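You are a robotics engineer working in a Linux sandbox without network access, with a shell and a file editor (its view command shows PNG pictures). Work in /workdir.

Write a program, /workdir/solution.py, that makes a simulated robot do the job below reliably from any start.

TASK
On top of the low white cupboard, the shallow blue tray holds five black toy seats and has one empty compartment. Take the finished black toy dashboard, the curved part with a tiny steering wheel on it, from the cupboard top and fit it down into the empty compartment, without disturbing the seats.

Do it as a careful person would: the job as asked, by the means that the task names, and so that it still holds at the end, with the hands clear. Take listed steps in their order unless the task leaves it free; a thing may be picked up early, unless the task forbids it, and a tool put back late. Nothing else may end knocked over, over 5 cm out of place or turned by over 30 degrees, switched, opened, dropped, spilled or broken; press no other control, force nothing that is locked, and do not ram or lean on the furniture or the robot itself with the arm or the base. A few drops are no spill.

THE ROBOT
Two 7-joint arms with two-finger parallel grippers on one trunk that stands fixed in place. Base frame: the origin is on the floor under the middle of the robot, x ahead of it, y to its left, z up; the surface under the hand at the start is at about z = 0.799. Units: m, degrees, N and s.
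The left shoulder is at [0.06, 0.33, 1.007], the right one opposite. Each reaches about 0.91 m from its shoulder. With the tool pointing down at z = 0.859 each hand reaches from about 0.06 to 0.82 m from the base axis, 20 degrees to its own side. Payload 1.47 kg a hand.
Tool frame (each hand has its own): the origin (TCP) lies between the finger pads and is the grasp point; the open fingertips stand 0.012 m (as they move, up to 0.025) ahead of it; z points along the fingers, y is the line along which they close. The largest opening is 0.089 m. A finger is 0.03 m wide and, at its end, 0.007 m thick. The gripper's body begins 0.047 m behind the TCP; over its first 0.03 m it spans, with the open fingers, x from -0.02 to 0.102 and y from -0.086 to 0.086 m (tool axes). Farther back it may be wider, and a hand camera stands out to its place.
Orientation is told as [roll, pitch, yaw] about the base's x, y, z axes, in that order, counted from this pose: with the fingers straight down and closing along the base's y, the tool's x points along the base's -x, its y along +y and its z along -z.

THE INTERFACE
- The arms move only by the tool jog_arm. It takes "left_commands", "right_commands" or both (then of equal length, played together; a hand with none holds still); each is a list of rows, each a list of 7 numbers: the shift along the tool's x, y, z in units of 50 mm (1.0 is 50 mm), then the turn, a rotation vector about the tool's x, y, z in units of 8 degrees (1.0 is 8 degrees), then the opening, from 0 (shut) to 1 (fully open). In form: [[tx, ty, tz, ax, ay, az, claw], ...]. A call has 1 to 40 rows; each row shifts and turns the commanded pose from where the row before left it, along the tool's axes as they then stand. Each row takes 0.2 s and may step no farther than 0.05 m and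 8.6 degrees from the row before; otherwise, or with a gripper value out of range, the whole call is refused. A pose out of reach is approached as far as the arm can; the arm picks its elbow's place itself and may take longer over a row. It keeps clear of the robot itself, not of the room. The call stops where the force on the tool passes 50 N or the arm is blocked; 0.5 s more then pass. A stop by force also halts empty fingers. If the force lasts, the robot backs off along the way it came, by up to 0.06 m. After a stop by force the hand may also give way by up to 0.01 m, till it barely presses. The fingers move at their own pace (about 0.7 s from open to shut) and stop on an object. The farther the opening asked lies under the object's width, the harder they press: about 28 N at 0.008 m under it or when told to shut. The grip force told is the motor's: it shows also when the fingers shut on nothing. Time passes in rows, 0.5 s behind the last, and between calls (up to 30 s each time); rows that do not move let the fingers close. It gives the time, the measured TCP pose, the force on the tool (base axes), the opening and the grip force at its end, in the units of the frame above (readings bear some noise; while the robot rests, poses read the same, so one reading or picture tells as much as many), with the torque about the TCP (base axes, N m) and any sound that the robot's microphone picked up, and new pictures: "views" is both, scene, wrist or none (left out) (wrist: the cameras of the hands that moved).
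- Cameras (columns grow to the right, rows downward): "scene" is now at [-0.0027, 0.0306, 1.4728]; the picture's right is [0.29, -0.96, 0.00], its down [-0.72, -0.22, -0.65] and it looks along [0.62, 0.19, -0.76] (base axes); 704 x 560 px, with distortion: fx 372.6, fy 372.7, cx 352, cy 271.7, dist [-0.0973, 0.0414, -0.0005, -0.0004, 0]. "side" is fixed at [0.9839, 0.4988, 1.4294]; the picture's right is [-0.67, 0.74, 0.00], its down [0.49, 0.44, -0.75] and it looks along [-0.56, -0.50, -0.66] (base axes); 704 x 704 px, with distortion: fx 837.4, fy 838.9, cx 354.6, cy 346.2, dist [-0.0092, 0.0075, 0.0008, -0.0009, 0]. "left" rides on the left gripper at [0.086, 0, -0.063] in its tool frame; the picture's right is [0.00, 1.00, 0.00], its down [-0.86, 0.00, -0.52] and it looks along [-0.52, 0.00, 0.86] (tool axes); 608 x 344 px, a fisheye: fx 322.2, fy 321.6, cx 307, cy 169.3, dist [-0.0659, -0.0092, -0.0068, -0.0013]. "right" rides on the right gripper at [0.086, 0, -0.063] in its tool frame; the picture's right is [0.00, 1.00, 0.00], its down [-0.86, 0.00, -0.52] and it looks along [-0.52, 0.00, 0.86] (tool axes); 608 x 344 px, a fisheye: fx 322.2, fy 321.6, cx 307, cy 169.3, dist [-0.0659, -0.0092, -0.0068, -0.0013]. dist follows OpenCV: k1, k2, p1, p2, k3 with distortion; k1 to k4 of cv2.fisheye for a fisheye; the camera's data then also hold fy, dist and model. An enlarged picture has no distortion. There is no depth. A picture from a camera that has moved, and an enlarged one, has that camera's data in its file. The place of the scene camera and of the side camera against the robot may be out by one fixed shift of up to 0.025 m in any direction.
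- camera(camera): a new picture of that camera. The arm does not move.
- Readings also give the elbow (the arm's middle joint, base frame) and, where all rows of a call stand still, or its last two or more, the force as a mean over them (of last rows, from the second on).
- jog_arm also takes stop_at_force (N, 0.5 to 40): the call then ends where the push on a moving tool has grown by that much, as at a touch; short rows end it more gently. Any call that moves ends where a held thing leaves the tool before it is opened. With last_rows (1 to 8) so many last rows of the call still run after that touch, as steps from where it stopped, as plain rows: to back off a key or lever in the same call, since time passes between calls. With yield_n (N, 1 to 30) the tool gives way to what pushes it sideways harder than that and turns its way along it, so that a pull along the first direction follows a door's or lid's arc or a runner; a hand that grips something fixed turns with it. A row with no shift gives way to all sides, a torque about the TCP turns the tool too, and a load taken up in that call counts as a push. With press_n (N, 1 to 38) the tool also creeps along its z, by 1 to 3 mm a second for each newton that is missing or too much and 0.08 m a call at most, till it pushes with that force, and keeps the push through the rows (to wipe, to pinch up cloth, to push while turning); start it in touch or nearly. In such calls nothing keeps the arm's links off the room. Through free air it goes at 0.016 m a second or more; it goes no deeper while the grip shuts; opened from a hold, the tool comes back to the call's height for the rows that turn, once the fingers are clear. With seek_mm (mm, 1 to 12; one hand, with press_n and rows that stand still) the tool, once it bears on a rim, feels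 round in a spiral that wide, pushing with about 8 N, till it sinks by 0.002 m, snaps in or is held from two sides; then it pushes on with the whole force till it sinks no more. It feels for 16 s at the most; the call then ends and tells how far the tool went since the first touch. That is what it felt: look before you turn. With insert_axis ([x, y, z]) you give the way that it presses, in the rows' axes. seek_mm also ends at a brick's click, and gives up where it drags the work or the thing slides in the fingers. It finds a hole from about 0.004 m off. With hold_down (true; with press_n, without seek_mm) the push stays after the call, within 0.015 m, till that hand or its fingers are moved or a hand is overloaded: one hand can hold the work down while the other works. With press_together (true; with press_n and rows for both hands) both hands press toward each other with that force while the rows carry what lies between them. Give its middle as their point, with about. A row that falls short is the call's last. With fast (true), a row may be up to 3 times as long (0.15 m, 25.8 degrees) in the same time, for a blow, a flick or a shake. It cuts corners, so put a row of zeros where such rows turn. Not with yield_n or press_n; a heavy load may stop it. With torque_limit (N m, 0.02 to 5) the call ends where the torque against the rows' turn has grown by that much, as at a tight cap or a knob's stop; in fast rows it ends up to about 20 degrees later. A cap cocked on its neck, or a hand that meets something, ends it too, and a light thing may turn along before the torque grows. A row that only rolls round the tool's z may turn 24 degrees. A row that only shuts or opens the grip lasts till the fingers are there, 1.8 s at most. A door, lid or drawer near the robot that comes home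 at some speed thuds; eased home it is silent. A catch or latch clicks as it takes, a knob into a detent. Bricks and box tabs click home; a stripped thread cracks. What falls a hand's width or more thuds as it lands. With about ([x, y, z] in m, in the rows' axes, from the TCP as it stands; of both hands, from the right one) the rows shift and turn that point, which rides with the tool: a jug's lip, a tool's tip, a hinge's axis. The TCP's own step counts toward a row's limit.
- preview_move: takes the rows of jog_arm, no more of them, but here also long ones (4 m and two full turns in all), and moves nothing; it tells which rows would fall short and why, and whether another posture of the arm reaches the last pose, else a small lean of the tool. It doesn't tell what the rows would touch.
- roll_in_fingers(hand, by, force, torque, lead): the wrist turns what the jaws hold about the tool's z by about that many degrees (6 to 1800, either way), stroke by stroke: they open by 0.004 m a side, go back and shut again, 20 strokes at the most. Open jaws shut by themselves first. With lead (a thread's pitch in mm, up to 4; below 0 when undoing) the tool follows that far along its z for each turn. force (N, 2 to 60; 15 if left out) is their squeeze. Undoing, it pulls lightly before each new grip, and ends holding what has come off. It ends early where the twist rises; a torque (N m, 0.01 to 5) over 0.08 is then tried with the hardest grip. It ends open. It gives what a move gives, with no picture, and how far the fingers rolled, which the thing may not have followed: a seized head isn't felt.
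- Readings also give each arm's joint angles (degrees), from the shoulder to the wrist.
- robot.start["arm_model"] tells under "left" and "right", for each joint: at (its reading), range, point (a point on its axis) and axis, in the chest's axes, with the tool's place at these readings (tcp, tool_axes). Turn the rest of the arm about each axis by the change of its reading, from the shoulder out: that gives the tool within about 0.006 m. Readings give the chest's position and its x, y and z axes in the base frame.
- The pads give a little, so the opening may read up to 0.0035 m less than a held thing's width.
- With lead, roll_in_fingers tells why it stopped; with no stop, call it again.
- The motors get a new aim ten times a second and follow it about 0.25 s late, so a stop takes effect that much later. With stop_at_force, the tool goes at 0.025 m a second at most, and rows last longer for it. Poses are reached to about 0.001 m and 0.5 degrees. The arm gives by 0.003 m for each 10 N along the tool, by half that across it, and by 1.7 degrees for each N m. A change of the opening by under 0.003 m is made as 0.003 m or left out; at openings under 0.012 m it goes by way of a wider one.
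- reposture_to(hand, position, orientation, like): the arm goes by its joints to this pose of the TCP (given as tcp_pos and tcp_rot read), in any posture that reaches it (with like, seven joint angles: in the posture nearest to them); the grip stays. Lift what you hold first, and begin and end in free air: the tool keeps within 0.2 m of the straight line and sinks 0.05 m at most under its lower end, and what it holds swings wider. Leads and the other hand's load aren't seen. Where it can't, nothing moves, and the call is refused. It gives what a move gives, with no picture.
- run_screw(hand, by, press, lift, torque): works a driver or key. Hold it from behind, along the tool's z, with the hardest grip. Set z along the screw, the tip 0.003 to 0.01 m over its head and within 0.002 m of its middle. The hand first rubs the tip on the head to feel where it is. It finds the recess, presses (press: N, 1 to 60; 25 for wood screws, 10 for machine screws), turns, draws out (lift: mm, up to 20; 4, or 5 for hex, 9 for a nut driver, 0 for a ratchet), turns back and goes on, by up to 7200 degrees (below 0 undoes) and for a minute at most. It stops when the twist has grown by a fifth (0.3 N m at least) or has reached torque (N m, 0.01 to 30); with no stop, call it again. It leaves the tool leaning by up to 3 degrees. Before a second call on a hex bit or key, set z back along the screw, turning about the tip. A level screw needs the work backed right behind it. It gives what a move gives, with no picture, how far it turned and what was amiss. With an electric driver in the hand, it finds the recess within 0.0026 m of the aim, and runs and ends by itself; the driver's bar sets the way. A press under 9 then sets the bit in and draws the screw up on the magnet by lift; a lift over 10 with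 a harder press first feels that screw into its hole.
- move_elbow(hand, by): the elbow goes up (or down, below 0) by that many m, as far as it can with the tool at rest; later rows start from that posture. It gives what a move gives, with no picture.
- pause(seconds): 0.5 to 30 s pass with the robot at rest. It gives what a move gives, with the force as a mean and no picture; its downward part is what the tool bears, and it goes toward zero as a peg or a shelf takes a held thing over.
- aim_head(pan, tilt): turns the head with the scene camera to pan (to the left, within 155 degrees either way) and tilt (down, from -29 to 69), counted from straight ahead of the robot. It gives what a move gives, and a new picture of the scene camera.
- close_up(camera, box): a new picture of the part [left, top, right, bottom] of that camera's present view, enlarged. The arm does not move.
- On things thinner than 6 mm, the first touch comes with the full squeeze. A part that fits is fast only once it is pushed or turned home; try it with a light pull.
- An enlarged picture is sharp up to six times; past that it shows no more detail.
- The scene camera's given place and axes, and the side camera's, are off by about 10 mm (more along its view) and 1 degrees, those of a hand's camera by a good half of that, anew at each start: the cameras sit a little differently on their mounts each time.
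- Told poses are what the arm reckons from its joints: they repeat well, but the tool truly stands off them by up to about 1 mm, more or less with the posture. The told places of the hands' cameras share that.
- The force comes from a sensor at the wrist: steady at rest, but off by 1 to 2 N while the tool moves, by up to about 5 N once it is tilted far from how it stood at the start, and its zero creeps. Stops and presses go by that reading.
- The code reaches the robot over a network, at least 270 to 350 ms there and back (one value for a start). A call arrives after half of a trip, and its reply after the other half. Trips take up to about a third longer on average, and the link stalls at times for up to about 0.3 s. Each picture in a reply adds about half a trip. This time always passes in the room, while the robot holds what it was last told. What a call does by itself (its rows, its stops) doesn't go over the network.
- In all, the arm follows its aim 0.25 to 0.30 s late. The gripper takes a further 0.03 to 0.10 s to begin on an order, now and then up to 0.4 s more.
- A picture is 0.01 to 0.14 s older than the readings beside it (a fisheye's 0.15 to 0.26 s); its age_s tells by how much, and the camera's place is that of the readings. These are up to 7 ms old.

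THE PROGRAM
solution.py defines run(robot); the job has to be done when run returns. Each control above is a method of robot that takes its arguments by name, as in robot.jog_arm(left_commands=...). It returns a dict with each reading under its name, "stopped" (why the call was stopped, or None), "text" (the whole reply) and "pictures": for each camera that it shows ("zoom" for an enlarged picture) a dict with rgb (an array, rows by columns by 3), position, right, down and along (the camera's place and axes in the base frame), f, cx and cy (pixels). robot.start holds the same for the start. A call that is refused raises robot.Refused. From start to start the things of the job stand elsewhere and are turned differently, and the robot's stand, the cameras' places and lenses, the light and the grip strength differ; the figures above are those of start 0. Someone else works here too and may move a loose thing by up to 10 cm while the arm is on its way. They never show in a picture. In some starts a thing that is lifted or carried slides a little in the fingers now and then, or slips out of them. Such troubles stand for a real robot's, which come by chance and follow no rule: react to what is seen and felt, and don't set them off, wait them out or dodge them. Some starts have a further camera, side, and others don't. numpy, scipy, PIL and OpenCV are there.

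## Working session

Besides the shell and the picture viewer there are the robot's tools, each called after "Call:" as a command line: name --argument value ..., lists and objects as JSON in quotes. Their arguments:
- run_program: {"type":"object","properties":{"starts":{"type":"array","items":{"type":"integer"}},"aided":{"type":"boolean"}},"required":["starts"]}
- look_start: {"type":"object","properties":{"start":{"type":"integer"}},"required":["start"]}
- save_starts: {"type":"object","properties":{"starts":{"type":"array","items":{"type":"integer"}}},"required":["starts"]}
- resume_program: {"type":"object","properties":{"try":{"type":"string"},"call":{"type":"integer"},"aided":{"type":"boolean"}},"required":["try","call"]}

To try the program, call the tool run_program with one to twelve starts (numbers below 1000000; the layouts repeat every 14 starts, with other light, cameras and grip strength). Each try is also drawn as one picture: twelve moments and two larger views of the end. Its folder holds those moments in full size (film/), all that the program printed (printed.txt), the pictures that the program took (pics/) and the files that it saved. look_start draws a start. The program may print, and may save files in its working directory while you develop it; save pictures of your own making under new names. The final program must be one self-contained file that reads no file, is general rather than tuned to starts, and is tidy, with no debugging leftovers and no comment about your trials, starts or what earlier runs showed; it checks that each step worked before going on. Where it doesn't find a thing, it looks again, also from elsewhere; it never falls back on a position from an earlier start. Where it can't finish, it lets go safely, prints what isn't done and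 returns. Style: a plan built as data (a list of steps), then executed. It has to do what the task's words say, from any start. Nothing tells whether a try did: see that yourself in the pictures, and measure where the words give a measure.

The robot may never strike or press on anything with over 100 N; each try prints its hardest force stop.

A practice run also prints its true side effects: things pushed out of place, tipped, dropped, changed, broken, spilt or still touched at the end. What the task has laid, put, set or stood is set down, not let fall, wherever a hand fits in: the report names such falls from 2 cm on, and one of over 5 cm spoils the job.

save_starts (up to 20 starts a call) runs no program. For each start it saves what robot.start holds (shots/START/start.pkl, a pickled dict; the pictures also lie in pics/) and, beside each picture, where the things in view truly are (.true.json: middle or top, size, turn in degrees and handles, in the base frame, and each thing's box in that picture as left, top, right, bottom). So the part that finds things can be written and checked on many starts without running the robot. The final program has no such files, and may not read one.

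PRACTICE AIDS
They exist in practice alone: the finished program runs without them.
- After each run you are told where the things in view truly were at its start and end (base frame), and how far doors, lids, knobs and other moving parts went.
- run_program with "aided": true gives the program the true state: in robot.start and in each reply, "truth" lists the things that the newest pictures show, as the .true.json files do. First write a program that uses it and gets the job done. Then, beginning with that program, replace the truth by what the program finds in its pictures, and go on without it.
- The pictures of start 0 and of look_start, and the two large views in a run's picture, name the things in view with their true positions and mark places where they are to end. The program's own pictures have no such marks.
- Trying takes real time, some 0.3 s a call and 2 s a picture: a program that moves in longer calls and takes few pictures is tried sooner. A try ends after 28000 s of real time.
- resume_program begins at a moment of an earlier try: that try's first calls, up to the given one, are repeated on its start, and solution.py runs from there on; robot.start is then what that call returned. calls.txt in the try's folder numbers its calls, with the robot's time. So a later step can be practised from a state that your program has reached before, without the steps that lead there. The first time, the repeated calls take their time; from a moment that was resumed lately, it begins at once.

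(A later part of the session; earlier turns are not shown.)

Call:
run_program --starts '[48,49,50,51,52,53,54,55,56,57,58,59]' --aided true

```text
start 48: the program ran to its end; ended at 746 s after 376 calls; force stops 0; side effects: none; picture: runs/014_start48/film.png
truly, at the start (base frame, m): finished toy dashboard middle [0.606, 0.187, 0.804], turned 129.0 degrees; front right cell of the blue packing tray top [0.757, -0.002, 0.802], turned -90.0 degrees; lot card middle [0.51, 0.66, 0.761], turned -94.0 degrees; parts bin middle [0.69, -0.2, 0.862], turned -93.0 degrees; fume fan plug middle [0.655, 0.612, 0.835], turned -180.0 degrees; toy rear seat middle [0.758, 0.064, 0.809], turned -90.0 degrees; toy rear seat middle [0.799, 0.002, 0.809], turned -90.0 degrees; blue packing tray middle [0.778, 0.06, 0.808], turned -90.0 degrees; toy rear seat middle [0.758, 0.126, 0.809], turned -90.0 degrees; toy rear seat middle [0.799, 0.064, 0.809], turned -90.0 degrees
truly, at the end (base frame, m): finished toy dashboard middle [0.599, 0.189, 0.804], turned 129.0 degrees; front right cell of the blue packing tray top [0.757, -0.002, 0.802], turned -90.0 degrees; toy rear seat middle [0.758, 0.064, 0.809], turned -90.0 degrees; blue packing tray middle [0.778, 0.06, 0.808], turned -90.0 degrees; toy rear seat middle [0.799, 0.002, 0.809], turned -90.0 degrees; toy rear seat middle [0.799, 0.064, 0.809], turned -90.0 degrees; toy rear seat middle [0.758, 0.126, 0.809], turned -90.0 degrees; toy rear seat middle [0.799, 0.126, 0.809], turned -90.0 degrees; parts bin middle [0.69, -0.2, 0.862], turned -93.0 degrees; yellow weighing dish middle [0.668, 0.32, 0.81], turned -86.0 degrees; tape dispenser middle [0.79, 0.32, 0.836], turned -80.0 degrees
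truly, parts that move: left supply cupboard door turns from 0 (shut) to 108 (open) degrees: 0 at the start, 0 to 0 on the way, 0 at the end
Could not fit it into the compartment: the dashboard keeps shifting in the fingers
Could not see it seated: the dashboard stays caught on the rim
Could not locate the dashboard: the dashboard is not where it was seen
Could not fit it into the compartment: the dashboard keeps shifting in the fingers
Could not see it seated: the dashboard stays caught on the rim
Could not locate the dashboard: the dashboard is not where it was seen
Could not fit it into the compartment: the dashboard keeps shifting in the fingers
Could not see it seated: the dashboard stays caught on the rim
Could not locate the dashboard: the dashboard is not where it was seen
Not done: locate the dashboard, reach for it, take it, carry it to the tray, measure the tray, fit it into the compartment, see it seated, withdraw the hand

start 49: the program ran to its end; ended at 737 s after 376 calls; force stops 0; side effects: none; picture: runs/014_start49/film.png
truly, at the start (base frame, m): finished toy dashboard middle [0.68, 0.228, 0.804], turned 50.0 degrees; front right cell of the blue packing tray top [0.731, -0.002, 0.802], turned -90.0 degrees; yellow weighing dish middle [0.642, 0.32, 0.81], turned -86.0 degrees; parts bin middle [0.69, -0.2, 0.862], turned -93.0 degrees; toy rear seat middle [0.732, 0.126, 0.809], turned -90.0 degrees; tape dispenser middle [0.79, 0.32, 0.836], turned -80.0 degrees; toy rear seat middle [0.732, 0.064, 0.809], turned -90.0 degrees; toy rear seat middle [0.773, 0.126, 0.809], turned -90.0 degrees
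truly, at the end (base frame, m): finished toy dashboard middle [0.684, 0.228, 0.804], turned 51.0 degrees; front right cell of the blue packing tray top [0.729, -0.004, 0.802], turned -91.0 degrees; toy rear seat middle [0.73, 0.062, 0.809], turned -91.0 degrees; blue packing tray middle [0.75, 0.058, 0.808], turned -91.0 degrees; toy rear seat middle [0.77, 0.0, 0.809], turned -91.0 degrees; toy rear seat middle [0.771, 0.062, 0.809], turned -91.0 degrees; toy rear seat middle [0.731, 0.124, 0.809], turned -91.0 degrees; toy rear seat middle [0.772, 0.124, 0.809], turned -91.0 degrees; parts bin middle [0.69, -0.2, 0.862], turned -93.0 degrees; yellow weighing dish middle [0.642, 0.32, 0.81], turned -86.0 degrees; tape dispenser middle [0.79, 0.32, 0.836], turned -80.0 degrees
truly, parts that move: left supply cupboard door turns from 0 (shut) to 108 (open) degrees: 0 at the start, 0 to 0 on the way, 0 at the end
Could not fit it into the compartment: the dashboard keeps shifting in the fingers
Could not see it seated: the dashboard stays caught on the rim
Could not locate the dashboard: the dashboard is not where it was seen
Could not fit it into the compartment: the dashboard keeps shifting in the fingers
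Could not see it seated: the dashboard stays caught on the rim
Could not locate the dashboard: the dashboard is not where it was seen
Could not fit it into the compartment: the dashboard keeps shifting in the fingers
Could not see it seated: the dashboard stays caught on the rim
Could not locate the dashboard: the dashboard is not where it was seen
Not done: locate the dashboard, reach for it, take it, carry it to the tray, measure the tray, fit it into the compartment, see it seated, withdraw the hand

start 50: the program ran to its end; ended at 325 s after 203 calls; force stops 0; side effects: none; picture: runs/014_start50/film.png
truly, at the start (base frame, m): finished toy dashboard middle [0.732, 0.072, 0.804], turned -110.0 degrees; front right cell of the blue packing tray top [0.789, 0.013, 0.802], turned -90.0 degrees
truly, at the end (base frame, m): finished toy dashboard middle [0.728, 0.064, 0.804], turned -111.0 degrees; front right cell of the blue packing tray top [0.789, 0.013, 0.802], turned -90.0 degrees; toy rear seat middle [0.79, 0.079, 0.809], turned -90.0 degrees; toy rear seat middle [0.79, 0.141, 0.809], turned -90.0 degrees; blue packing tray middle [0.81, 0.075, 0.808], turned -90.0 degrees; toy rear seat middle [0.831, 0.079, 0.809], turned -90.0 degrees; toy rear seat middle [0.831, 0.141, 0.809], turned -90.0 degrees; toy rear seat middle [0.831, 0.017, 0.809], turned -90.0 degrees; yellow weighing dish middle [0.7, 0.335, 0.81], turned -86.0 degrees; tape dispenser middle [0.89, 0.27, 0.836], turned -80.0 degrees; parts bin middle [0.79, -0.25, 0.862], turned -93.0 degrees
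truly, parts that move: left supply cupboard door turns from 0 (shut) to 108 (open) degrees: 0 at the start, 0 to 0 on the way, 0 at the end
Could not fit it into the compartment: the dashboard keeps shifting in the fingers
Could not see it seated: the dashboard is not on the tray
Could not take it: the dashboard has shifted in the fingers
Could not fit it into the compartment: the dashboard keeps shifting in the fingers
Could not see it seated: the dashboard is not on the tray
Could not fit it into the compartment: the dashboard keeps shifting in the fingers
Could not see it seated: the dashboard is not on the tray
Could not fit it into the compartment: the dashboard keeps shifting in the fingers
Could not see it seated: the dashboard is not on the tray
Not done: see it seated, withdraw the hand

start 51: the program ran to its end; ended at 753 s after 376 calls; force stops 0; side effects: none; picture: runs/014_start51/film.png
truly, at the start (base frame, m): finished toy dashboard middle [0.619, 0.207, 0.804], turned 82.0 degrees; front right cell of the blue packing tray top [0.781, -0.002, 0.802], turned -90.0 degrees; parts bin middle [0.69, -0.2, 0.862], turned -93.0 degrees; yellow weighing dish middle [0.692, 0.32, 0.81], turned -86.0 degrees; toy rear seat middle [0.782, 0.064, 0.809], turned -90.0 degrees
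truly, at the end (base frame, m): finished toy dashboard middle [0.626, 0.208, 0.804], turned 83.0 degrees; front right cell of the blue packing tray top [0.782, -0.002, 0.802], turned -90.0 degrees; toy rear seat middle [0.782, 0.064, 0.809], turned -90.0 degrees; blue packing tray middle [0.802, 0.06, 0.808], turned -90.0 degrees; toy rear seat middle [0.823, 0.002, 0.809], turned -90.0 degrees; toy rear seat middle [0.823, 0.064, 0.809], turned -90.0 degrees; toy rear seat middle [0.782, 0.126, 0.809], turned -90.0 degrees; toy rear seat middle [0.823, 0.126, 0.809], turned -90.0 degrees; parts bin middle [0.69, -0.2, 0.862], turned -93.0 degrees; yellow weighing dish middle [0.692, 0.32, 0.81], turned -86.0 degrees; tape dispenser middle [0.79, 0.32, 0.836], turned -80.0 degrees
truly, parts that move: left supply cupboard door turns from 0 (shut) to 108 (open) degrees: 0 at the start, 0 to 0 on the way, 0 at the end
Could not fit it into the compartment: the dashboard keeps shifting in the fingers
Could not see it seated: the dashboard stays caught on the rim
Could not locate the dashboard: the dashboard is not where it was seen
Could not fit it into the compartment: the dashboard keeps shifting in the fingers
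Could not see it seated: the dashboard stays caught on the rim
Could not locate the dashboard: the dashboard is not where it was seen
Could not fit it into the compartment: the dashboard keeps shifting in the fingers
Could not see it seated: the dashboard stays caught on the rim
Could not locate the dashboard: the dashboard is not where it was seen
Not done: locate the dashboard, reach for it, take it, carry it to the tray, measure the tray, fit it into the compartment, see it seated, withdraw the hand

start 52: the program ran to its end; ended at 378 s after 219 calls; force stops 0; side effects: none; picture: runs/014_start52/film.png
truly, at the start (base frame, m): finished toy dashboard middle [0.58, 0.162, 0.804], turned -64.0 degrees; front right cell of the blue packing tray top [0.829, -0.002, 0.802], turned -90.0 degrees; parts bin middle [0.74, -0.2, 0.862], turned -93.0 degrees
truly, at the end (base frame, m): finished toy dashboard middle [0.58, 0.151, 0.804], turned -62.0 degrees; front right cell of the blue packing tray top [0.83, -0.002, 0.802], turned -90.0 degrees; yellow weighing dish middle [0.74, 0.32, 0.81], turned -86.0 degrees; toy rear seat middle [0.83, 0.126, 0.809], turned -90.0 degrees; toy rear seat middle [0.83, 0.064, 0.809], turned -90.0 degrees; blue packing tray middle [0.85, 0.06, 0.808], turned -90.0 degrees; toy rear seat middle [0.871, 0.126, 0.809], turned -90.0 degrees; toy rear seat middle [0.871, 0.064, 0.809], turned -90.0 degrees; tape dispenser middle [0.84, 0.32, 0.836], turned -80.0 degrees; toy rear seat middle [0.871, 0.002, 0.809], turned -90.0 degrees; parts bin middle [0.74, -0.2, 0.862], turned -93.0 degrees
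truly, parts that move: left supply cupboard door turns from 0 (shut) to 108 (open) degrees: 0 at the start, 0 to 0 on the way, 0 at the end
Could not fit it into the compartment: the dashboard keeps shifting in the fingers
Could not see it seated: the dashboard is not on the tray
Could not fit it into the compartment: the dashboard keeps shifting in the fingers
Could not see it seated: the dashboard is not on the tray
Could not fit it into the compartment: the dashboard keeps shifting in the fingers
Could not see it seated: the dashboard is not on the tray
Could not fit it into the compartment: the dashboard keeps shifting in the fingers
Could not see it seated: the dashboard is not on the tray
Could not fit it into the compartment: the dashboard keeps shifting in the fingers
Not done: fit it into the compartment, see it seated, withdraw the hand

start 53: the program ran to its end; ended at 358 s after 196 calls; force stops 0; side effects: none; picture: runs/014_start53/film.png
truly, at the start (base frame, m): finished toy dashboard middle [0.545, 0.099, 0.804], turned -118.0 degrees; front right cell of the blue packing tray top [0.752, -0.052, 0.802], turned -90.0 degrees; parts bin middle [0.69, -0.25, 0.862], turned -93.0 degrees; yellow weighing dish middle [0.663, 0.27, 0.81], turned -86.0 degrees; toy rear seat middle [0.753, 0.014, 0.809], turned -90.0 degrees; toy rear seat middle [0.794, -0.048, 0.809], turned -90.0 degrees; blue packing tray middle [0.773, 0.01, 0.808], turned -90.0 degrees
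truly, at the end (base frame, m): finished toy dashboard middle [0.542, 0.103, 0.804], turned -118.0 degrees; front right cell of the blue packing tray top [0.752, -0.052, 0.802], turned -90.0 degrees; toy rear seat middle [0.753, 0.014, 0.809], turned -90.0 degrees; toy rear seat middle [0.753, 0.076, 0.809], turned -90.0 degrees; blue packing tray middle [0.773, 0.01, 0.808], turned -90.0 degrees; toy rear seat middle [0.794, 0.014, 0.809], turned -90.0 degrees; toy rear seat middle [0.794, 0.076, 0.809], turned -90.0 degrees; toy rear seat middle [0.794, -0.048, 0.809], turned -90.0 degrees; yellow weighing dish middle [0.663, 0.27, 0.81], turned -86.0 degrees; parts bin middle [0.69, -0.25, 0.862], turned -93.0 degrees; tape dispenser middle [0.79, 0.27, 0.836], turned -80.0 degrees
truly, parts that move: left supply cupboard door turns from 0 (shut) to 108 (open) degrees: 0 at the start, 0 to 0 on the way, 0 at the end
Could not fit it into the compartment: the dashboard keeps shifting in the fingers
Could not see it seated: the dashboard is not on the tray
Could not fit it into the compartment: the dashboard keeps shifting in the fingers
Could not see it seated: the dashboard lies beside the tray
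Could not locate the dashboard: the dashboard is not where it was seen
Could not fit it into the compartment: the dashboard keeps shifting in the fingers
Could not see it seated: the dashboard is not on the tray
Could not fit it into the compartment: the dashboard keeps shifting in the fingers
Could not see it seated: the dashboard is not on the tray
Not done: see it seated, withdraw the hand

start 54: the program ran to its end; ended at 746 s after 376 calls; force stops 0; side effects: none; picture: runs/014_start54/film.png
truly, at the start (base frame, m): finished toy dashboard middle [0.599, 0.048, 0.804], turned 86.0 degrees; front right cell of the blue packing tray top [0.693, -0.002, 0.802], turned -90.0 degrees; yellow weighing dish middle [0.604, 0.32, 0.81], turned -86.0 degrees; toy rear seat middle [0.694, 0.126, 0.809], turned -90.0 degrees; toy rear seat middle [0.694, 0.064, 0.809], turned -90.0 degrees; blue packing tray middle [0.714, 0.06, 0.808], turned -90.0 degrees; toy rear seat middle [0.735, 0.126, 0.809], turned -90.0 degrees; toy rear seat middle [0.735, 0.064, 0.809], turned -90.0 degrees; toy rear seat middle [0.735, 0.002, 0.809], turned -90.0 degrees
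truly, at the end (base frame, m): finished toy dashboard middle [0.605, 0.071, 0.804], turned 93.0 degrees; front right cell of the blue packing tray top [0.695, -0.002, 0.802], turned -89.0 degrees; toy rear seat middle [0.695, 0.065, 0.809], turned -89.0 degrees; blue packing tray middle [0.715, 0.061, 0.808], turned -89.0 degrees; toy rear seat middle [0.737, 0.003, 0.809], turned -89.0 degrees; toy rear seat middle [0.736, 0.065, 0.809], turned -89.0 degrees; toy rear seat middle [0.695, 0.127, 0.809], turned -89.0 degrees; toy rear seat middle [0.736, 0.127, 0.809], turned -89.0 degrees; parts bin middle [0.74, -0.2, 0.862], turned -93.0 degrees; yellow weighing dish middle [0.604, 0.32, 0.81], turned -86.0 degrees; tape dispenser middle [0.84, 0.32, 0.836], turned -80.0 degrees
truly, parts that move: left supply cupboard door turns from 0 (shut) to 108 (open) degrees: 0 at the start, 0 to 0 on the way, 0 at the end; right supply cupboard door turns from 0 (shut) to 108 (open) degrees: 0 at the start, 0 to 0 on the way, 0 at the end
Could not fit it into the compartment: the dashboard keeps shifting in the fingers
Could not see it seated: the dashboard stays caught on the rim
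Could not locate the dashboard: the dashboard is not where it was seen
Could not fit it into the compartment: the dashboard keeps shifting in the fingers
Could not see it seated: the dashboard stays caught on the rim
Could not locate the dashboard: the dashboard is not where it was seen
Could not fit it into the compartment: the dashboard keeps shifting in the fingers
Could not see it seated: the dashboard stays caught on the rim
Could not locate the dashboard: the dashboard is not where it was seen
Not done: locate the dashboard, reach for it, take it, carry it to the tray, measure the tray, fit it into the compartment, see it seated, withdraw the hand

start 55: the program ran to its end; ended at 382 s after 219 calls; force stops 0; side effects: none; picture: runs/014_start55/film.png
truly, at the start (base frame, m): finished toy dashboard middle [0.569, -0.008, 0.804], turned -40.0 degrees; front right cell of the blue packing tray top [0.739, -0.052, 0.802], turned -90.0 degrees; yellow weighing dish middle [0.65, 0.27, 0.81], turned -86.0 degrees; toy rear seat middle [0.74, 0.076, 0.809], turned -90.0 degrees; parts bin middle [0.74, -0.2, 0.862], turned -93.0 degrees; toy rear seat middle [0.74, 0.014, 0.809], turned -90.0 degrees; toy rear seat middle [0.781, 0.076, 0.809], turned -90.0 degrees; blue packing tray middle [0.76, 0.01, 0.808], turned -90.0 degrees; toy rear seat middle [0.781, 0.014, 0.809], turned -90.0 degrees
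truly, at the end (base frame, m): finished toy dashboard middle [0.568, -0.017, 0.804], turned -41.0 degrees; front right cell of the blue packing tray top [0.74, -0.052, 0.802], turned -90.0 degrees; toy rear seat middle [0.74, 0.014, 0.809], turned -90.0 degrees; toy rear seat middle [0.74, 0.076, 0.809], turned -90.0 degrees; blue packing tray middle [0.76, 0.01, 0.808], turned -90.0 degrees; toy rear seat middle [0.781, -0.048, 0.809], turned -90.0 degrees; toy rear seat middle [0.781, 0.014, 0.809], turned -90.0 degrees; parts bin middle [0.74, -0.2, 0.862], turned -93.0 degrees; toy rear seat middle [0.781, 0.076, 0.809], turned -90.0 degrees; yellow weighing dish middle [0.65, 0.27, 0.81], turned -86.0 degrees
truly, parts that move: right supply cupboard door turns from 0 (shut) to 108 (open) degrees: 0 at the start, 0 to 0 on the way, 0 at the end
Could not fit it into the compartment: the dashboard keeps shifting in the fingers
Could not see it seated: the dashboard is not on the tray
Could not fit it into the compartment: the dashboard keeps shifting in the fingers
Could not see it seated: the dashboard is not on the tray
Could not fit it into the compartment: the dashboard keeps shifting in the fingers
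Could not see it seated: the dashboard is not on the tray
Could not fit it into the compartment: the dashboard keeps shifting in the fingers
Could not see it seated: the dashboard is not on the tray
Could not fit it into the compartment: the dashboard keeps shifting in the fingers
Not done: fit it into the compartment, see it seated, withdraw the hand

start 56: the program ran to its end; ended at 729 s after 376 calls; force stops 0; side effects: none; picture: runs/014_start56/film.png
truly, at the start (base frame, m): finished toy dashboard middle [0.665, 0.235, 0.804], turned 151.0 degrees; front right cell of the blue packing tray top [0.74, -0.002, 0.802], turned -90.0 degrees; yellow weighing dish middle [0.651, 0.32, 0.81], turned -86.0 degrees; parts bin middle [0.69, -0.2, 0.862], turned -93.0 degrees
truly, at the end (base frame, m): finished toy dashboard middle [0.667, 0.228, 0.804], turned 155.0 degrees; front right cell of the blue packing tray top [0.74, -0.003, 0.802], turned -90.0 degrees; toy rear seat middle [0.741, 0.064, 0.809], turned -90.0 degrees; blue packing tray middle [0.761, 0.06, 0.808], turned -90.0 degrees; toy rear seat middle [0.782, 0.002, 0.809], turned -90.0 degrees; toy rear seat middle [0.782, 0.064, 0.809], turned -90.0 degrees; toy rear seat middle [0.741, 0.126, 0.809], turned -90.0 degrees; toy rear seat middle [0.782, 0.126, 0.809], turned -90.0 degrees; parts bin middle [0.69, -0.2, 0.862], turned -93.0 degrees; yellow weighing dish middle [0.651, 0.32, 0.81], turned -86.0 degrees; tape dispenser middle [0.79, 0.32, 0.836], turned -80.0 degrees
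truly, parts that move: left supply cupboard door turns from 0 (shut) to 108 (open) degrees: 0 at the start, 0 to 0 on the way, 0 at the end
Could not fit it into the compartment: the dashboard keeps shifting in the fingers
Could not see it seated: the dashboard stays caught on the rim
Could not locate the dashboard: the dashboard is not where it was seen
Could not fit it into the compartment: the dashboard keeps shifting in the fingers
Could not see it seated: the dashboard stays caught on the rim
Could not locate the dashboard: the dashboard is not where it was seen
Could not fit it into the compartment: the dashboard keeps shifting in the fingers
Could not see it seated: the dashboard stays caught on the rim
Could not locate the dashboard: the dashboard is not where it was seen
Not done: locate the dashboard, reach for it, take it, carry it to the tray, measure the tray, fit it into the compartment, see it seated, withdraw the hand

start 57: the program ran to its end; ended at 273 s after 148 calls; force stops 0; side effects: none; picture: runs/014_start57/film.png
truly, at the start (base frame, m): finished toy dashboard middle [0.59, -0.034, 0.804], turned 4.0 degrees; front right cell of the blue packing tray top [0.739, -0.067, 0.802], turned -90.0 degrees; parts bin middle [0.74, -0.2, 0.862], turned -93.0 degrees; yellow weighing dish middle [0.65, 0.255, 0.81], turned -86.0 degrees
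truly, at the end (base frame, m): finished toy dashboard middle [0.622, 0.047, 0.806], turned -153.0 degrees; front right cell of the blue packing tray top [0.739, -0.067, 0.802], turned -90.0 degrees; toy rear seat middle [0.74, 0.061, 0.809], turned -90.0 degrees; toy rear seat middle [0.74, -0.001, 0.809], turned -90.0 degrees; blue packing tray middle [0.76, -0.005, 0.808], turned -90.0 degrees; toy rear seat middle [0.781, 0.061, 0.809], turned -90.0 degrees; toy rear seat middle [0.781, -0.001, 0.809], turned -90.0 degrees; yellow weighing dish middle [0.65, 0.255, 0.81], turned -86.0 degrees; toy rear seat middle [0.781, -0.063, 0.809], turned -90.0 degrees; parts bin middle [0.74, -0.2, 0.862], turned -93.0 degrees; tape dispenser middle [0.84, 0.32, 0.836], turned -80.0 degrees
truly, parts that move: right supply cupboard door turns from 0 (shut) to 108 (open) degrees: 0 at the start, 0 to 0 on the way, 0 at the end
Could not fit it into the compartment: the dashboard keeps shifting in the fingers
Could not see it seated: the dashboard is not on the tray
Could not locate the dashboard: the dashboard is not where it was seen
Could not locate the dashboard: the dashboard is not where it was seen
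Could not locate the dashboard: the dashboard is not where it was seen
Could not locate the dashboard: the dashboard is not where it was seen
Could not locate the dashboard: the dashboard is not where it was seen
Could not locate the dashboard: the dashboard is not where it was seen
Could not locate the dashboard: the dashboard is not where it was seen
Not done: locate the dashboard, reach for it, take it, carry it to the tray, measure the tray, fit it into the compartment, see it seated, withdraw the hand

start 58: the program ran to its end; ended at 316 s after 187 calls; force stops 0; side effects: none; picture: runs/014_start58/film.png
truly, at the start (base frame, m): finished toy dashboard middle [0.533, 0.043, 0.804], turned -55.0 degrees; front right cell of the blue packing tray top [0.689, -0.037, 0.802], turned -90.0 degrees; parts bin middle [0.69, -0.2, 0.862], turned -93.0 degrees; yellow weighing dish middle [0.6, 0.285, 0.81], turned -86.0 degrees; toy rear seat middle [0.69, 0.091, 0.809], turned -90.0 degrees; toy rear seat middle [0.69, 0.029, 0.809], turned -90.0 degrees; toy rear seat middle [0.731, -0.033, 0.809], turned -90.0 degrees; blue packing tray middle [0.71, 0.025, 0.808], turned -90.0 degrees; toy rear seat middle [0.731, 0.091, 0.809], turned -90.0 degrees; toy rear seat middle [0.731, 0.029, 0.809], turned -90.0 degrees
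truly, at the end (base frame, m): finished toy dashboard middle [0.533, 0.035, 0.804], turned -53.0 degrees; front right cell of the blue packing tray top [0.689, -0.037, 0.802], turned -90.0 degrees; toy rear seat middle [0.69, 0.029, 0.809], turned -90.0 degrees; blue packing tray middle [0.71, 0.025, 0.808], turned -90.0 degrees; toy rear seat middle [0.731, -0.033, 0.809], turned -90.0 degrees; toy rear seat middle [0.731, 0.029, 0.809], turned -90.0 degrees; toy rear seat middle [0.69, 0.091, 0.809], turned -90.0 degrees; toy rear seat middle [0.731, 0.091, 0.809], turned -90.0 degrees; parts bin middle [0.69, -0.2, 0.862], turned -93.0 degrees; yellow weighing dish middle [0.6, 0.285, 0.81], turned -86.0 degrees; tape dispenser middle [0.79, 0.32, 0.836], turned -80.0 degrees
truly, parts that move: right supply cupboard door turns from 0 (shut) to 108 (open) degrees: 0 at the start, 0 to 0 on the way, 0 at the end; left supply cupboard door turns from 0 (shut) to 108 (open) degrees: 0 at the start, 0 to 0 on the way, 0 at the end
Could not fit it into the compartment: the dashboard keeps shifting in the fingers
Could not see it seated: the dashboard is not on the tray
Could not fit it into the compartment: the dashboard keeps shifting in the fingers
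Could not see it seated: the dashboard is not on the tray
Could not fit it into the compartment: the dashboard keeps shifting in the fingers
Could not see it seated: the dashboard lies beside the tray
Could not fit it into the compartment: the dashboard keeps shifting in the fingers
Could not see it seated: the dashboard lies beside the tray
Could not locate the dashboard: the dashboard is not where it was seen
Not done: locate the dashboard, reach for it, take it, carry it to the tray, measure the tray, fit it into the compartment, see it seated, withdraw the hand

start 59: the program ran to its end; ended at 572 s after 302 calls; force stops 0; side effects: none; picture: runs/014_start59/film.png
truly, at the start (base frame, m): finished toy dashboard middle [0.574, 0.229, 0.804], turned 111.0 degrees; front right cell of the blue packing tray top [0.739, -0.01, 0.802], turned -90.0 degrees; yellow weighing dish middle [0.65, 0.312, 0.81], turned -86.0 degrees; parts bin middle [0.74, -0.25, 0.862], turned -93.0 degrees; toy rear seat middle [0.74, 0.056, 0.809], turned -90.0 degrees; toy rear seat middle [0.781, -0.006, 0.809], turned -90.0 degrees; blue packing tray middle [0.76, 0.052, 0.808], turned -90.0 degrees; toy rear seat middle [0.781, 0.056, 0.809], turned -90.0 degrees; toy rear seat middle [0.74, 0.118, 0.809], turned -90.0 degrees
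truly, at the end (base frame, m): finished toy dashboard middle [0.618, 0.209, 0.804], turned 17.0 degrees; front right cell of the blue packing tray top [0.739, -0.01, 0.802], turned -90.0 degrees; yellow weighing dish middle [0.65, 0.312, 0.81], turned -86.0 degrees; toy rear seat middle [0.74, 0.118, 0.809], turned -90.0 degrees; toy rear seat middle [0.781, 0.118, 0.809], turned -90.0 degrees; toy rear seat middle [0.74, 0.056, 0.809], turned -90.0 degrees; blue packing tray middle [0.76, 0.052, 0.808], turned -90.0 degrees; tape dispenser middle [0.84, 0.27, 0.836], turned -80.0 degrees; toy rear seat middle [0.781, 0.056, 0.809], turned -90.0 degrees; toy rear seat middle [0.781, -0.006, 0.809], turned -90.0 degrees
truly, parts that move: left supply cupboard door turns from 0 (shut) to 108 (open) degrees: 0 at the start, 0 to 0 on the way, 0 at the end
Could not fit it into the compartment: the dashboard keeps shifting in the fingers
Could not see it seated: the dashboard stays caught on the rim
Could not locate the dashboard: the dashboard is not where it was seen
Could not fit it into the compartment: the dashboard keeps shifting in the fingers
Could not see it seated: the dashboard is not on the tray
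Could not fit it into the compartment: the dashboard keeps shifting in the fingers
Could not see it seated: the dashboard is not on the tray
Could not locate the dashboard: the dashboard is not where it was seen
Could not fit it into the compartment: the dashboard keeps shifting in the fingers
Not done: fit it into the compartment, see it seated, withdraw the hand
```

```bash
cd /workdir && for s in 48 50 53 57; do echo == $s; awk '/^carry_it/{c++} c==1' runs/014_start$s/log.txt | awk '/^see_it/{exit} {print}' | cut -c1-220; done
```

```text
== 48
carry_it
  jog t=65.1 n=13 [697.2  -1.6 857.4] q=[-121  -44  144   98  -10   10   48] e=[ 206  143 1187] w=55.1 g=26.8 F=[0.5, 0.1, 0.2] 
  fit part s=0.89 [700.5  -2.7 828.1] [-0.4  0.2 90. ] d=[ 0.   0.  -0.2] [0.  0.2 0. ] ([0.699, -0.001, 0.833], 90.0, 66)
measure_the_tray
  fit tray s=1.00 [776.6  60.2 800.8] [-0.   0.  89.9] d=[-0.9  0.9  0. ] [-0.   0.  -0.1] 
fit_it_in
  jog t=69.7 n=4 [756.8  -3.4 850.6] q=[-132  -52  152   81   -8   16   44] e=[ 253  154 1149] w=55.1 g=26.4 F=[0.2, -0.2, 0.0] 
  fit tray s=0.98 [776.4  60.2 800.7] [-0.   0.  89.9] d=[-0.   0.2 -0. ] [-0.  0. -0.] 
  jog t=71.7 n=3 [757.   -3.4 845. ] q=[-132  -53  152   81   -8   15   44] e=[ 254  152 1146] w=55.1 g=26.9 F=[0.3, 0.2, 0.1] 
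  fit faint s=0.64 [759.7  -4.4 815.7] [ 0.3 -1.8 89.9] d=[ 1.   1.9 -0.5] [ 0.1 -1.9 -0. ] ([0.758, -0.003, 0.82], 90.0, 67)
  jog t=73.7 n=2 [756.9  -3.4 850.6] q=[-132  -52  152   81   -8   16   44] e=[ 253  153 1149] w=55.1 g=26.4 F=[0.7, -0.4, 0.1] 
  jog t=75.2 n=3 [753.8  -1.4 844.5] q=[-132  -52  152   83   -8   13   44] e=[ 252  154 1150] w=55.1 g=26.4 F=[0.4, -0.1, -0.1] 
  fit faint s=0.69 [756.9  -3.  815.3] [-0.9  0.1 90.1] d=[ 1.2  1.8 -0.4] [-0.7  0.3  0.2] ([0.755, -0.002, 0.82], 90.0, 66)
  jog t=77.2 n=2 [754.2  -1.1 849. ] q=[-132  -52  152   83   -8   13   44] e=[ 251  154 1153] w=55.1 g=26.8 F=[0.2, 0.2, -0.3] 
  jog t=78.7 n=3 [754.   -1.8 844.7] q=[-133  -52  153   82   -7   14   43] e=[ 254  156 1151] w=55.1 g=26.6 F=[0.4, 0.1, 0.1] 
  fit faint s=0.70 [756.5  -3.6 815.5] [ 0.1 -0.4 89.9] d=[ 1.   1.9 -0.7] [-0.1 -0.6  0. ] ([0.755, -0.002, 0.82], 90.0, 67)
  jog t=80.7 n=2 [753.8  -1.4 849.8] q=[-133  -51  153   82   -7   15   43] e=[ 253  157 1153] w=55.1 g=26.8 F=[0.7, -0.1, -0.1] 
  SETBACK the dashboard keeps shifting in the fingers
  jog t=82.0 n=2 [754.   -1.5 855.1] q=[-133  -51  153   82   -7   15   42] e=[ 252  158 1156] w=55.1 g=26.4 F=[0.4, 0.2, 0.1] 
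  jog t=86.1 n=16 [604.3 186.8 855.2] q=[-94 -41 114 125  -8  19  77] e=[ 122  125 1214] w=55.1 g=25.8 F=[0.9, -0.1, 0.1] 
  jog t=88.1 n=2 [603.4 186.8 830.7] q=[-96 -44 117 125  -6  16  78] e=[ 130  116 1202] w=55.1 g=26.2 F=[0.8, -0.3, 0.1] 
  jog t=89.7 n=3 [603.4 186.7 830.8] q=[-96 -44 117 125  -6  16  78] e=[ 130  116 1202] w=61.6 g=0.1 F=[0.8, -0.3, 0.2] 
  jog t=91.6 n=5 [604.1 186.2 968.8] q=[-81 -31  99 121 -12  33  72] e=[  88  168 1255] w=61.6 g=0.2 F=[0.6, 0.2, -0.1] 
== 50
carry_it
  jog t=62.0 n=5 [715.5  14.1 854.1] q=[   7   43   27   94 -111   35  115] e=[ 289  276 1189] w=55.2 g=21.5 F=[0.0, 2.6, 1.3] 
  fit part s=0.91 [720.4  14.3 826.4] [  0.3   0.1 -90.1] d=[-0.   0.1 -0.2] [ 0.   0.3 -0. ] ([0.726, 0.014, 0.831], -90.0, 66)
measure_the_tray
  fit tray s=0.99 [808.5  73.2 800.2] [ 0.  0. 90.] d=[-0.9  0.3 -0.3] [0. 0. 0.] 
fit_it_in
  jog t=66.8 n=4 [779.2  13.6 847.6] q=[   8   54   27   77 -106   32  103] e=[ 319  270 1141] w=55.2 g=21.5 F=[0.3, 2.7, 1.1] 
  fit tray s=0.97 [808.5  72.8 800.3] [ 0.  0. 90.] d=[-0.4 -0.   0.1] [-0.  0.  0.] 
  jog t=68.7 n=3 [779.7  12.6 842.7] q=[   8   55   26   77 -106   32  103] e=[ 320  269 1138] w=55.2 g=21.9 F=[0.4, 2.4, 0.9] 
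  fit faint s=0.43 [784.5  12.8 815.2] [  0.3  -0.5 -90.2] d=[ 1.5 -0.8  0.1] [ 0.5 -0.7  0.1] ([0.79, 0.012, 0.82], -90.0, 66)
  jog t=70.8 n=2 [779.8  13.4 848. ] q=[   8   54   26   77 -105   33  103] e=[ 319  269 1140] w=55.2 g=21.8 F=[0.2, 2.5, 1.0] 
  jog t=72.2 n=3 [780.   10.7 842.8] q=[   8   55   26   76 -105   33  102] e=[ 321  267 1136] w=55.2 g=21.7 F=[0.2, 2.5, 1.1] 
  fit faint s=0.46 [784.7  11.1 815.2] [  1.2  -0.  -90.1] d=[ 1.5 -0.7 -0.1] [1.2 0.1 0.1] ([0.79, 0.011, 0.82], -90.0, 65)
  jog t=74.2 n=2 [779.7  10.6 847.7] q=[   8   54   27   76 -104   33  101] e=[ 319  268 1139] w=55.2 g=21.1 F=[0.0, 2.5, 1.4] 
  jog t=75.6 n=3 [779.8  11.3 842.4] q=[   8   55   27   76 -103   32  100] e=[ 321  269 1136] w=55.2 g=21.3 F=[0.1, 2.6, 1.3] 
  fit faint s=0.48 [783.5  11.7 814.4] [ -0.5  -1.3 -90. ] d=[ 1.4 -1.3 -0.5] [-0.8 -1.2  0.2] ([0.789, 0.012, 0.819], -90.0, 64)
  jog t=77.6 n=2 [779.7  11.8 847.3] q=[   8   54   27   76 -102   33   99] e=[ 320  269 1139] w=55.2 g=21.5 F=[0.4, 2.2, 1.1] 
  SETBACK the dashboard keeps shifting in the fingers
  jog t=78.8 n=2 [779.5  11.5 853.5] q=[   8   54   27   76 -102   33   98] e=[ 318  270 1142] w=55.2 g=21.7 F=[0.1, 1.9, 1.1] 
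  jog t=81.6 n=9 [721.4  73.6 852.5] q=[  -7   43   29   93 -138   10  120] e=[ 295  332 1189] w=55.2 g=21.9 F=[0.6, 1.7, 1.8] 
  jog t=83.6 n=2 [722.3  73.7 830.2] q=[  -8   46   31   93 -142   13  122] e=[ 304  337 1177] w=55.2 g=21.4 F=[0.7, 2.1, 1.2] 
  jog t=85.2 n=3 [722.3  73.6 830.3] q=[  -8   46   31   93 -142   13  122] e=[ 304  337 1177] w=61.3 g=0.0 F=[0.7, 2.1, 1.6] 
  jog t=87.0 n=5 [721.8  74.2 969.8] q=[  5  28  10  97 -94  -2  87] e=[ 242  305 1241] w=61.3 g=0.0 F=[0.6, 2.2, 1.2] 
== 53
carry_it
  jog t=67.9 n=13 [680.9 -53.1 855.7] q=[ 83  67 -62  90  56  23  10] e=[ 141   59 1100] w=55.2 g=26.0 F=[-0.3, 0.7, -0.2] 
  fit part s=0.98 [682.4 -50.2 826.4] [ -0.3   0.5 -90.4] d=[0. 0. 0.] [-0.1  0.4 -0. ] ([0.688, -0.053, 0.831], -90.0, 66)
measure_the_tray
  fit tray s=0.96 [771.7   9.6 800.6] [-0.  -0.  89.9] d=[0.2 0.8 0.8] [-0.  -0.  -0.1] 
fit_it_in
  jog t=73.0 n=4 [746.  -52.6 850.3] q=[ 70  72 -60  73  54  26  14] e=[ 202   76 1071] w=55.2 g=25.9 F=[-0.3, 0.3, -0.2] 
  fit tray s=0.97 [771.4   9.2 800.9] [-0.   0.  89.8] d=[-0.4  0.3  0.3] [-0.  0. -0.] 
  jog t=75.1 n=3 [745.  -53.2 844.8] q=[ 70  73 -60  73  54  26  14] e=[ 202   75 1067] w=55.2 g=26.5 F=[-0.2, 0.5, -0.1] 
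  fit faint s=0.55 [747.1 -50.4 816.2] [  2.5  -0.4 -90.1] d=[-1.6 -1.4  0.1] [ 2.3 -0.5  0.1] ([0.753, -0.053, 0.82], -90.0, 67)
  jog t=77.4 n=2 [745.2 -53.  849.3] q=[ 70  73 -60  73  53  26  14] e=[ 201   76 1070] w=55.2 g=25.4 F=[-0.4, 0.4, -0.1] 
  jog t=78.9 n=3 [745.2 -52.1 844.8] q=[ 69  73 -62  71  54  30  14] e=[ 206   77 1067] w=55.2 g=26.2 F=[-0.2, 0.5, 0.0] 
  fit faint s=0.58 [745.9 -49.2 816.3] [ -0.7   1.5 -90.4] d=[-1.4 -1.7 -0.3] [-0.9  1.4 -0.3] ([0.752, -0.052, 0.82], -90.0, 64)
  jog t=81.0 n=2 [745.1 -52.1 849.6] q=[ 69  73 -62  71  54  31  14] e=[ 205   78 1069] w=55.2 g=26.3 F=[-0.4, 0.3, -0.1] 
  jog t=82.6 n=3 [744.5 -51.6 845.3] q=[ 69  73 -61  72  55  29  13] e=[ 204   77 1070] w=55.2 g=26.4 F=[-0.1, 0.3, -0.1] 
  fit faint s=0.58 [745.4 -49.  817.2] [ -0.2   1.7 -90.1] d=[-1.7 -1.8 -0.1] [-0.1  1.7 -0.1] ([0.751, -0.051, 0.82], -90.0, 65)
  jog t=84.8 n=2 [744.6 -51.3 850.5] q=[ 70  72 -61  72  55  29  13] e=[ 203   77 1072] w=55.2 g=26.0 F=[-0.3, 0.3, -0.3] 
  SETBACK the dashboard keeps shifting in the fingers
  jog t=86.1 n=2 [744.1 -51.5 854.6] q=[ 70  72 -61  72  55  29  13] e=[ 203   78 1074] w=55.2 g=26.3 F=[0.0, 0.2, -0.3] 
  jog t=90.5 n=17 [537.6 102.8 853.3] q=[  82   20  -50  130  124    9 -110] e=[ 118  207 1272] w=55.2 g=26.2 F=[-0.2, 0.3, -0.2] 
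  jog t=92.5 n=2 [537.9 103.2 830.4] q=[  82   24  -51  130  129   14 -113] e=[ 121  186 1260] w=55.2 g=26.3 F=[-0.3, 0.4, 0.1] 
  jog t=94.3 n=3 [537.8 103.1 830.4] q=[  82   24  -51  130  129   14 -113] e=[ 121  186 1260] w=61.2 g=0.1 F=[-0.3, 0.4, 0.0] 
  jog t=97.2 n=5 [538.2 103.2 969.4] q=[ 49  -7 -23 144   1   1  -5] e=[  84  334 1304] w=61.2 g=0.0 F=[-0.3, 0.4, -0.3] 
== 57
carry_it
  jog t=66.5 n=13 [677.1 -27.2 855.1] q=[ 20  41  15 109  15 -25 -22] e=[ 273  236 1193] w=55.5 g=25.3 F=[-0.5, -1.7, 2.1] 
  fit part s=0.92 [682.5 -34.9 826.5] [-0.4  0.2 72.2] d=[ 0.  -0.  -0.1] [-0.3  0.2 -0. ] ([0.681, -0.03, 0.832], 72.0, 66)
measure_the_tray
  fit tray s=1.00 [758.8  -6.7 799. ] [ 0.   0.  90.1] d=[-0.4  0.4 -0.2] [ 0.  0. -0.] 
fit_it_in
  jog t=71.8 n=4 [736.8 -61.9 846.5] q=[ 27  52   8  89  18 -15 -22] e=[ 292  206 1147] w=55.5 g=25.4 F=[-0.9, -1.3, 2.3] 
  fit tray s=0.97 [759.   -6.9 799.1] [ 0.  0. 90.] d=[-0.2 -0.2  0.1] [-0.   0.  -0.1] 
  jog t=73.8 n=3 [735.9 -62.  842.1] q=[ 26  52   9  88  17 -15 -22] e=[ 293  206 1145] w=55.5 g=25.3 F=[-0.6, -1.6, 2.2] 
  fit faint s=0.56 [741.1 -70.1 813.5] [-0.5  0.2 72. ] d=[-2.5  0.6 -0.9] [-0.7  0.4  0.2] ([0.739, -0.065, 0.82], 71.0, 67)
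  jog t=76.0 n=2 [735.9 -62.  846.9] q=[ 26  52   8  89  17 -14 -22] e=[ 291  206 1148] w=55.5 g=25.1 F=[-1.0, -1.5, 2.2] 
  jog t=77.6 n=3 [735.4 -64.2 840.8] q=[ 27  52   8  88  17 -14 -22] e=[ 292  204 1145] w=55.5 g=25.5 F=[-0.5, -1.4, 2.3] 
  fit faint s=0.55 [740.3 -72.3 812.1] [-0.1  0.5 72.1] d=[-2.4  0.7 -0.4] [-0.   0.2  0. ] ([0.739, -0.067, 0.819], 71.0, 67)
  jog t=79.8 n=2 [735.8 -64.1 846.2] q=[ 28  52   7  88  18 -13 -22] e=[ 289  202 1148] w=55.5 g=25.5 F=[-0.5, -1.6, 2.2] 
  jog t=81.3 n=3 [735.3 -64.2 841.4] q=[ 27  52   8  88  17 -14 -22] e=[ 292  204 1145] w=55.5 g=25.2 F=[-0.5, -1.4, 2.2] 
  fit faint s=0.54 [739.9 -72.1 812.4] [ 0.   0.5 72. ] d=[-2.3  1.  -0.1] [ 0.1  0.2 -0.3] ([0.738, -0.067, 0.819], 71.0, 67)
  jog t=83.5 n=2 [735.2 -64.3 846.8] q=[ 27  52   8  88  18 -14 -22] e=[ 290  204 1149] w=55.5 g=25.5 F=[-0.5, -1.7, 2.0] 
  SETBACK the dashboard keeps shifting in the fingers
  jog t=84.8 n=2 [734.8 -64.3 852.2] q=[ 27  51   8  89  18 -13 -21] e=[ 288  205 1152] w=55.5 g=25.1 F=[-0.5, -1.4, 2.1] 
  jog t=87.4 n=17 [639.2 -29.6 853.2] q=[-20  54  50 112 -27 -10 -28] e=[ 314  380 1154] w=44.7 g=0.2 F=[0.2, -2.3, 2.0] stopped in row 10 (left hand): the held thing left the tool; the commanded pose is now the measured
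  jog t=89.1 n=3 [639.5 -29.2 852.9] q=[-20  54  51 112 -27 -10 -28] e=[ 314  380 1153] w=62.0 g=0.0 F=[0.3, -1.5, 1.8] 
  jog t=90.8 n=4 [639.2 -29.9 970.5] q=[-30  44  64 112 -24   3 -24] e=[ 274  398 1203] w=62.0 g=0.1 F=[0.1, -2.1, 1.6] 
```

```bash
cd /workdir && ls runs/014_start48 && head -c 1500 runs/014_start48/calls.txt && ls runs/014_start48/pics | head -40 | tr '\n' ' ' && cat runs/014_start48/pics/000_left.json
```

```text
calls.txt
film
film.png
fits.pkl
log.txt
pics
printed.txt
solution.py
1 2.5 s reposture_to
2 4.2 s jog_arm
3 7.8 s reposture_to
4 9.3 s aim_head
5 10.9 s jog_arm
6 13.9 s jog_arm
7 14.2 s camera
8 17.4 s jog_arm
9 17.7 s camera
10 22.7 s jog_arm
11 23.0 s camera
12 26.5 s jog_arm
13 26.9 s camera
14 29.1 s jog_arm
15 29.4 s camera
16 34.5 s jog_arm
17 34.8 s camera
18 35.5 s close_up
19 40.4 s jog_arm
20 42.1 s jog_arm
21 48.0 s reposture_to
22 48.3 s preview_move
23 49.9 s jog_arm
24 51.6 s jog_arm
25 52.0 s close_up
26 54.8 s jog_arm
27 55.1 s close_up
28 57.1 s jog_arm
29 57.5 s close_up
30 59.4 s jog_arm
31 61.1 s jog_arm
32 61.4 s close_up
33 65.1 s jog_arm
34 65.4 s close_up
35 65.8 s camera
36 69.7 s jog_arm
37 70.0 s camera
38 71.7 s jog_arm
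39 72.0 s close_up
40 73.7 s jog_arm
41 75.2 s jog_arm
42 75.5 s close_up
43 77.2 s jog_arm
44 78.7 s jog_arm
45 79.0 s close_up
46 80.7 s jog_arm
47 82.0 s jog_arm
48 86.1 s jog_arm
49 88.1 s jog_arm
50 89.7 s jog_arm
51 91.6 s jog_arm
52 93.3 s jog_arm
53 96.2 s jog_arm
54 96.5 s close_up
55 99.8 s jog_arm
56 100.1 s close_up
57 106.6 s jog_arm
58 107.9 s jog_arm
59 109.5 s jog_arm
60 113.7 s reposture_to
61 114.0 s preview_move
62 116.5 s jog_arm
63 118.5 s jog_arm
64 122.0 s jog_arm
65 123.5 s jog_arm
66 125.2 s jog_arm
67 127.2 s jog_arm
68 128.7 s jog_arm
69 129.0 s close_up
70 132.0 s jog_arm
71 132.3 s close_up
72 139.3 s jog_arm
73 140.5 s jog_arm
74 142.2 s jog_arm
75 146.1 s reposture_to
76 146.4 s preview_move
77 148.7 s jog_arm
78 150.6 s jog_arm
79 154.9 s jog_arm
80 156.4 s jog_arm
81000_left.json 000_left.png 000_right.json 000_right.png 000_scene.json 000_scene.png 000_side.json 000_side.png 005_scene.json 005_scene.png 008_left.json 008_left.png 011_left.json 011_left.png 014_left.json 014_left.png 016_left.json 016_left.png 019_left.json 019_left.png 022_left.json 022_left.png 023_zoom.json 023_zoom.png 032_zoom.json 032_zoom.png 035_zoom.json 035_zoom.png 037_zoom.json 037_zoom.png 041_zoom.json 041_zoom.png 043_zoom.json 043_zoom.png 044_left.json 044_left.png 047_left.json 047_left.png 049_zoom.json 049_zoom.png {"position": [0.2279, 0.6395, 1.0879], "right": [0.0005, 1.0, 0.001], "down": [0.8553, -0.001, 0.5182], "along": [0.5182, 0.0006, -0.8553], "f": 322.2, "cx": 307.0, "cy": 169.3, "fy": 321.6, "dist": [-0.0659, -0.0092, -0.0068, -0.0013], "model": "fisheye", "age_s": 0.198}
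```

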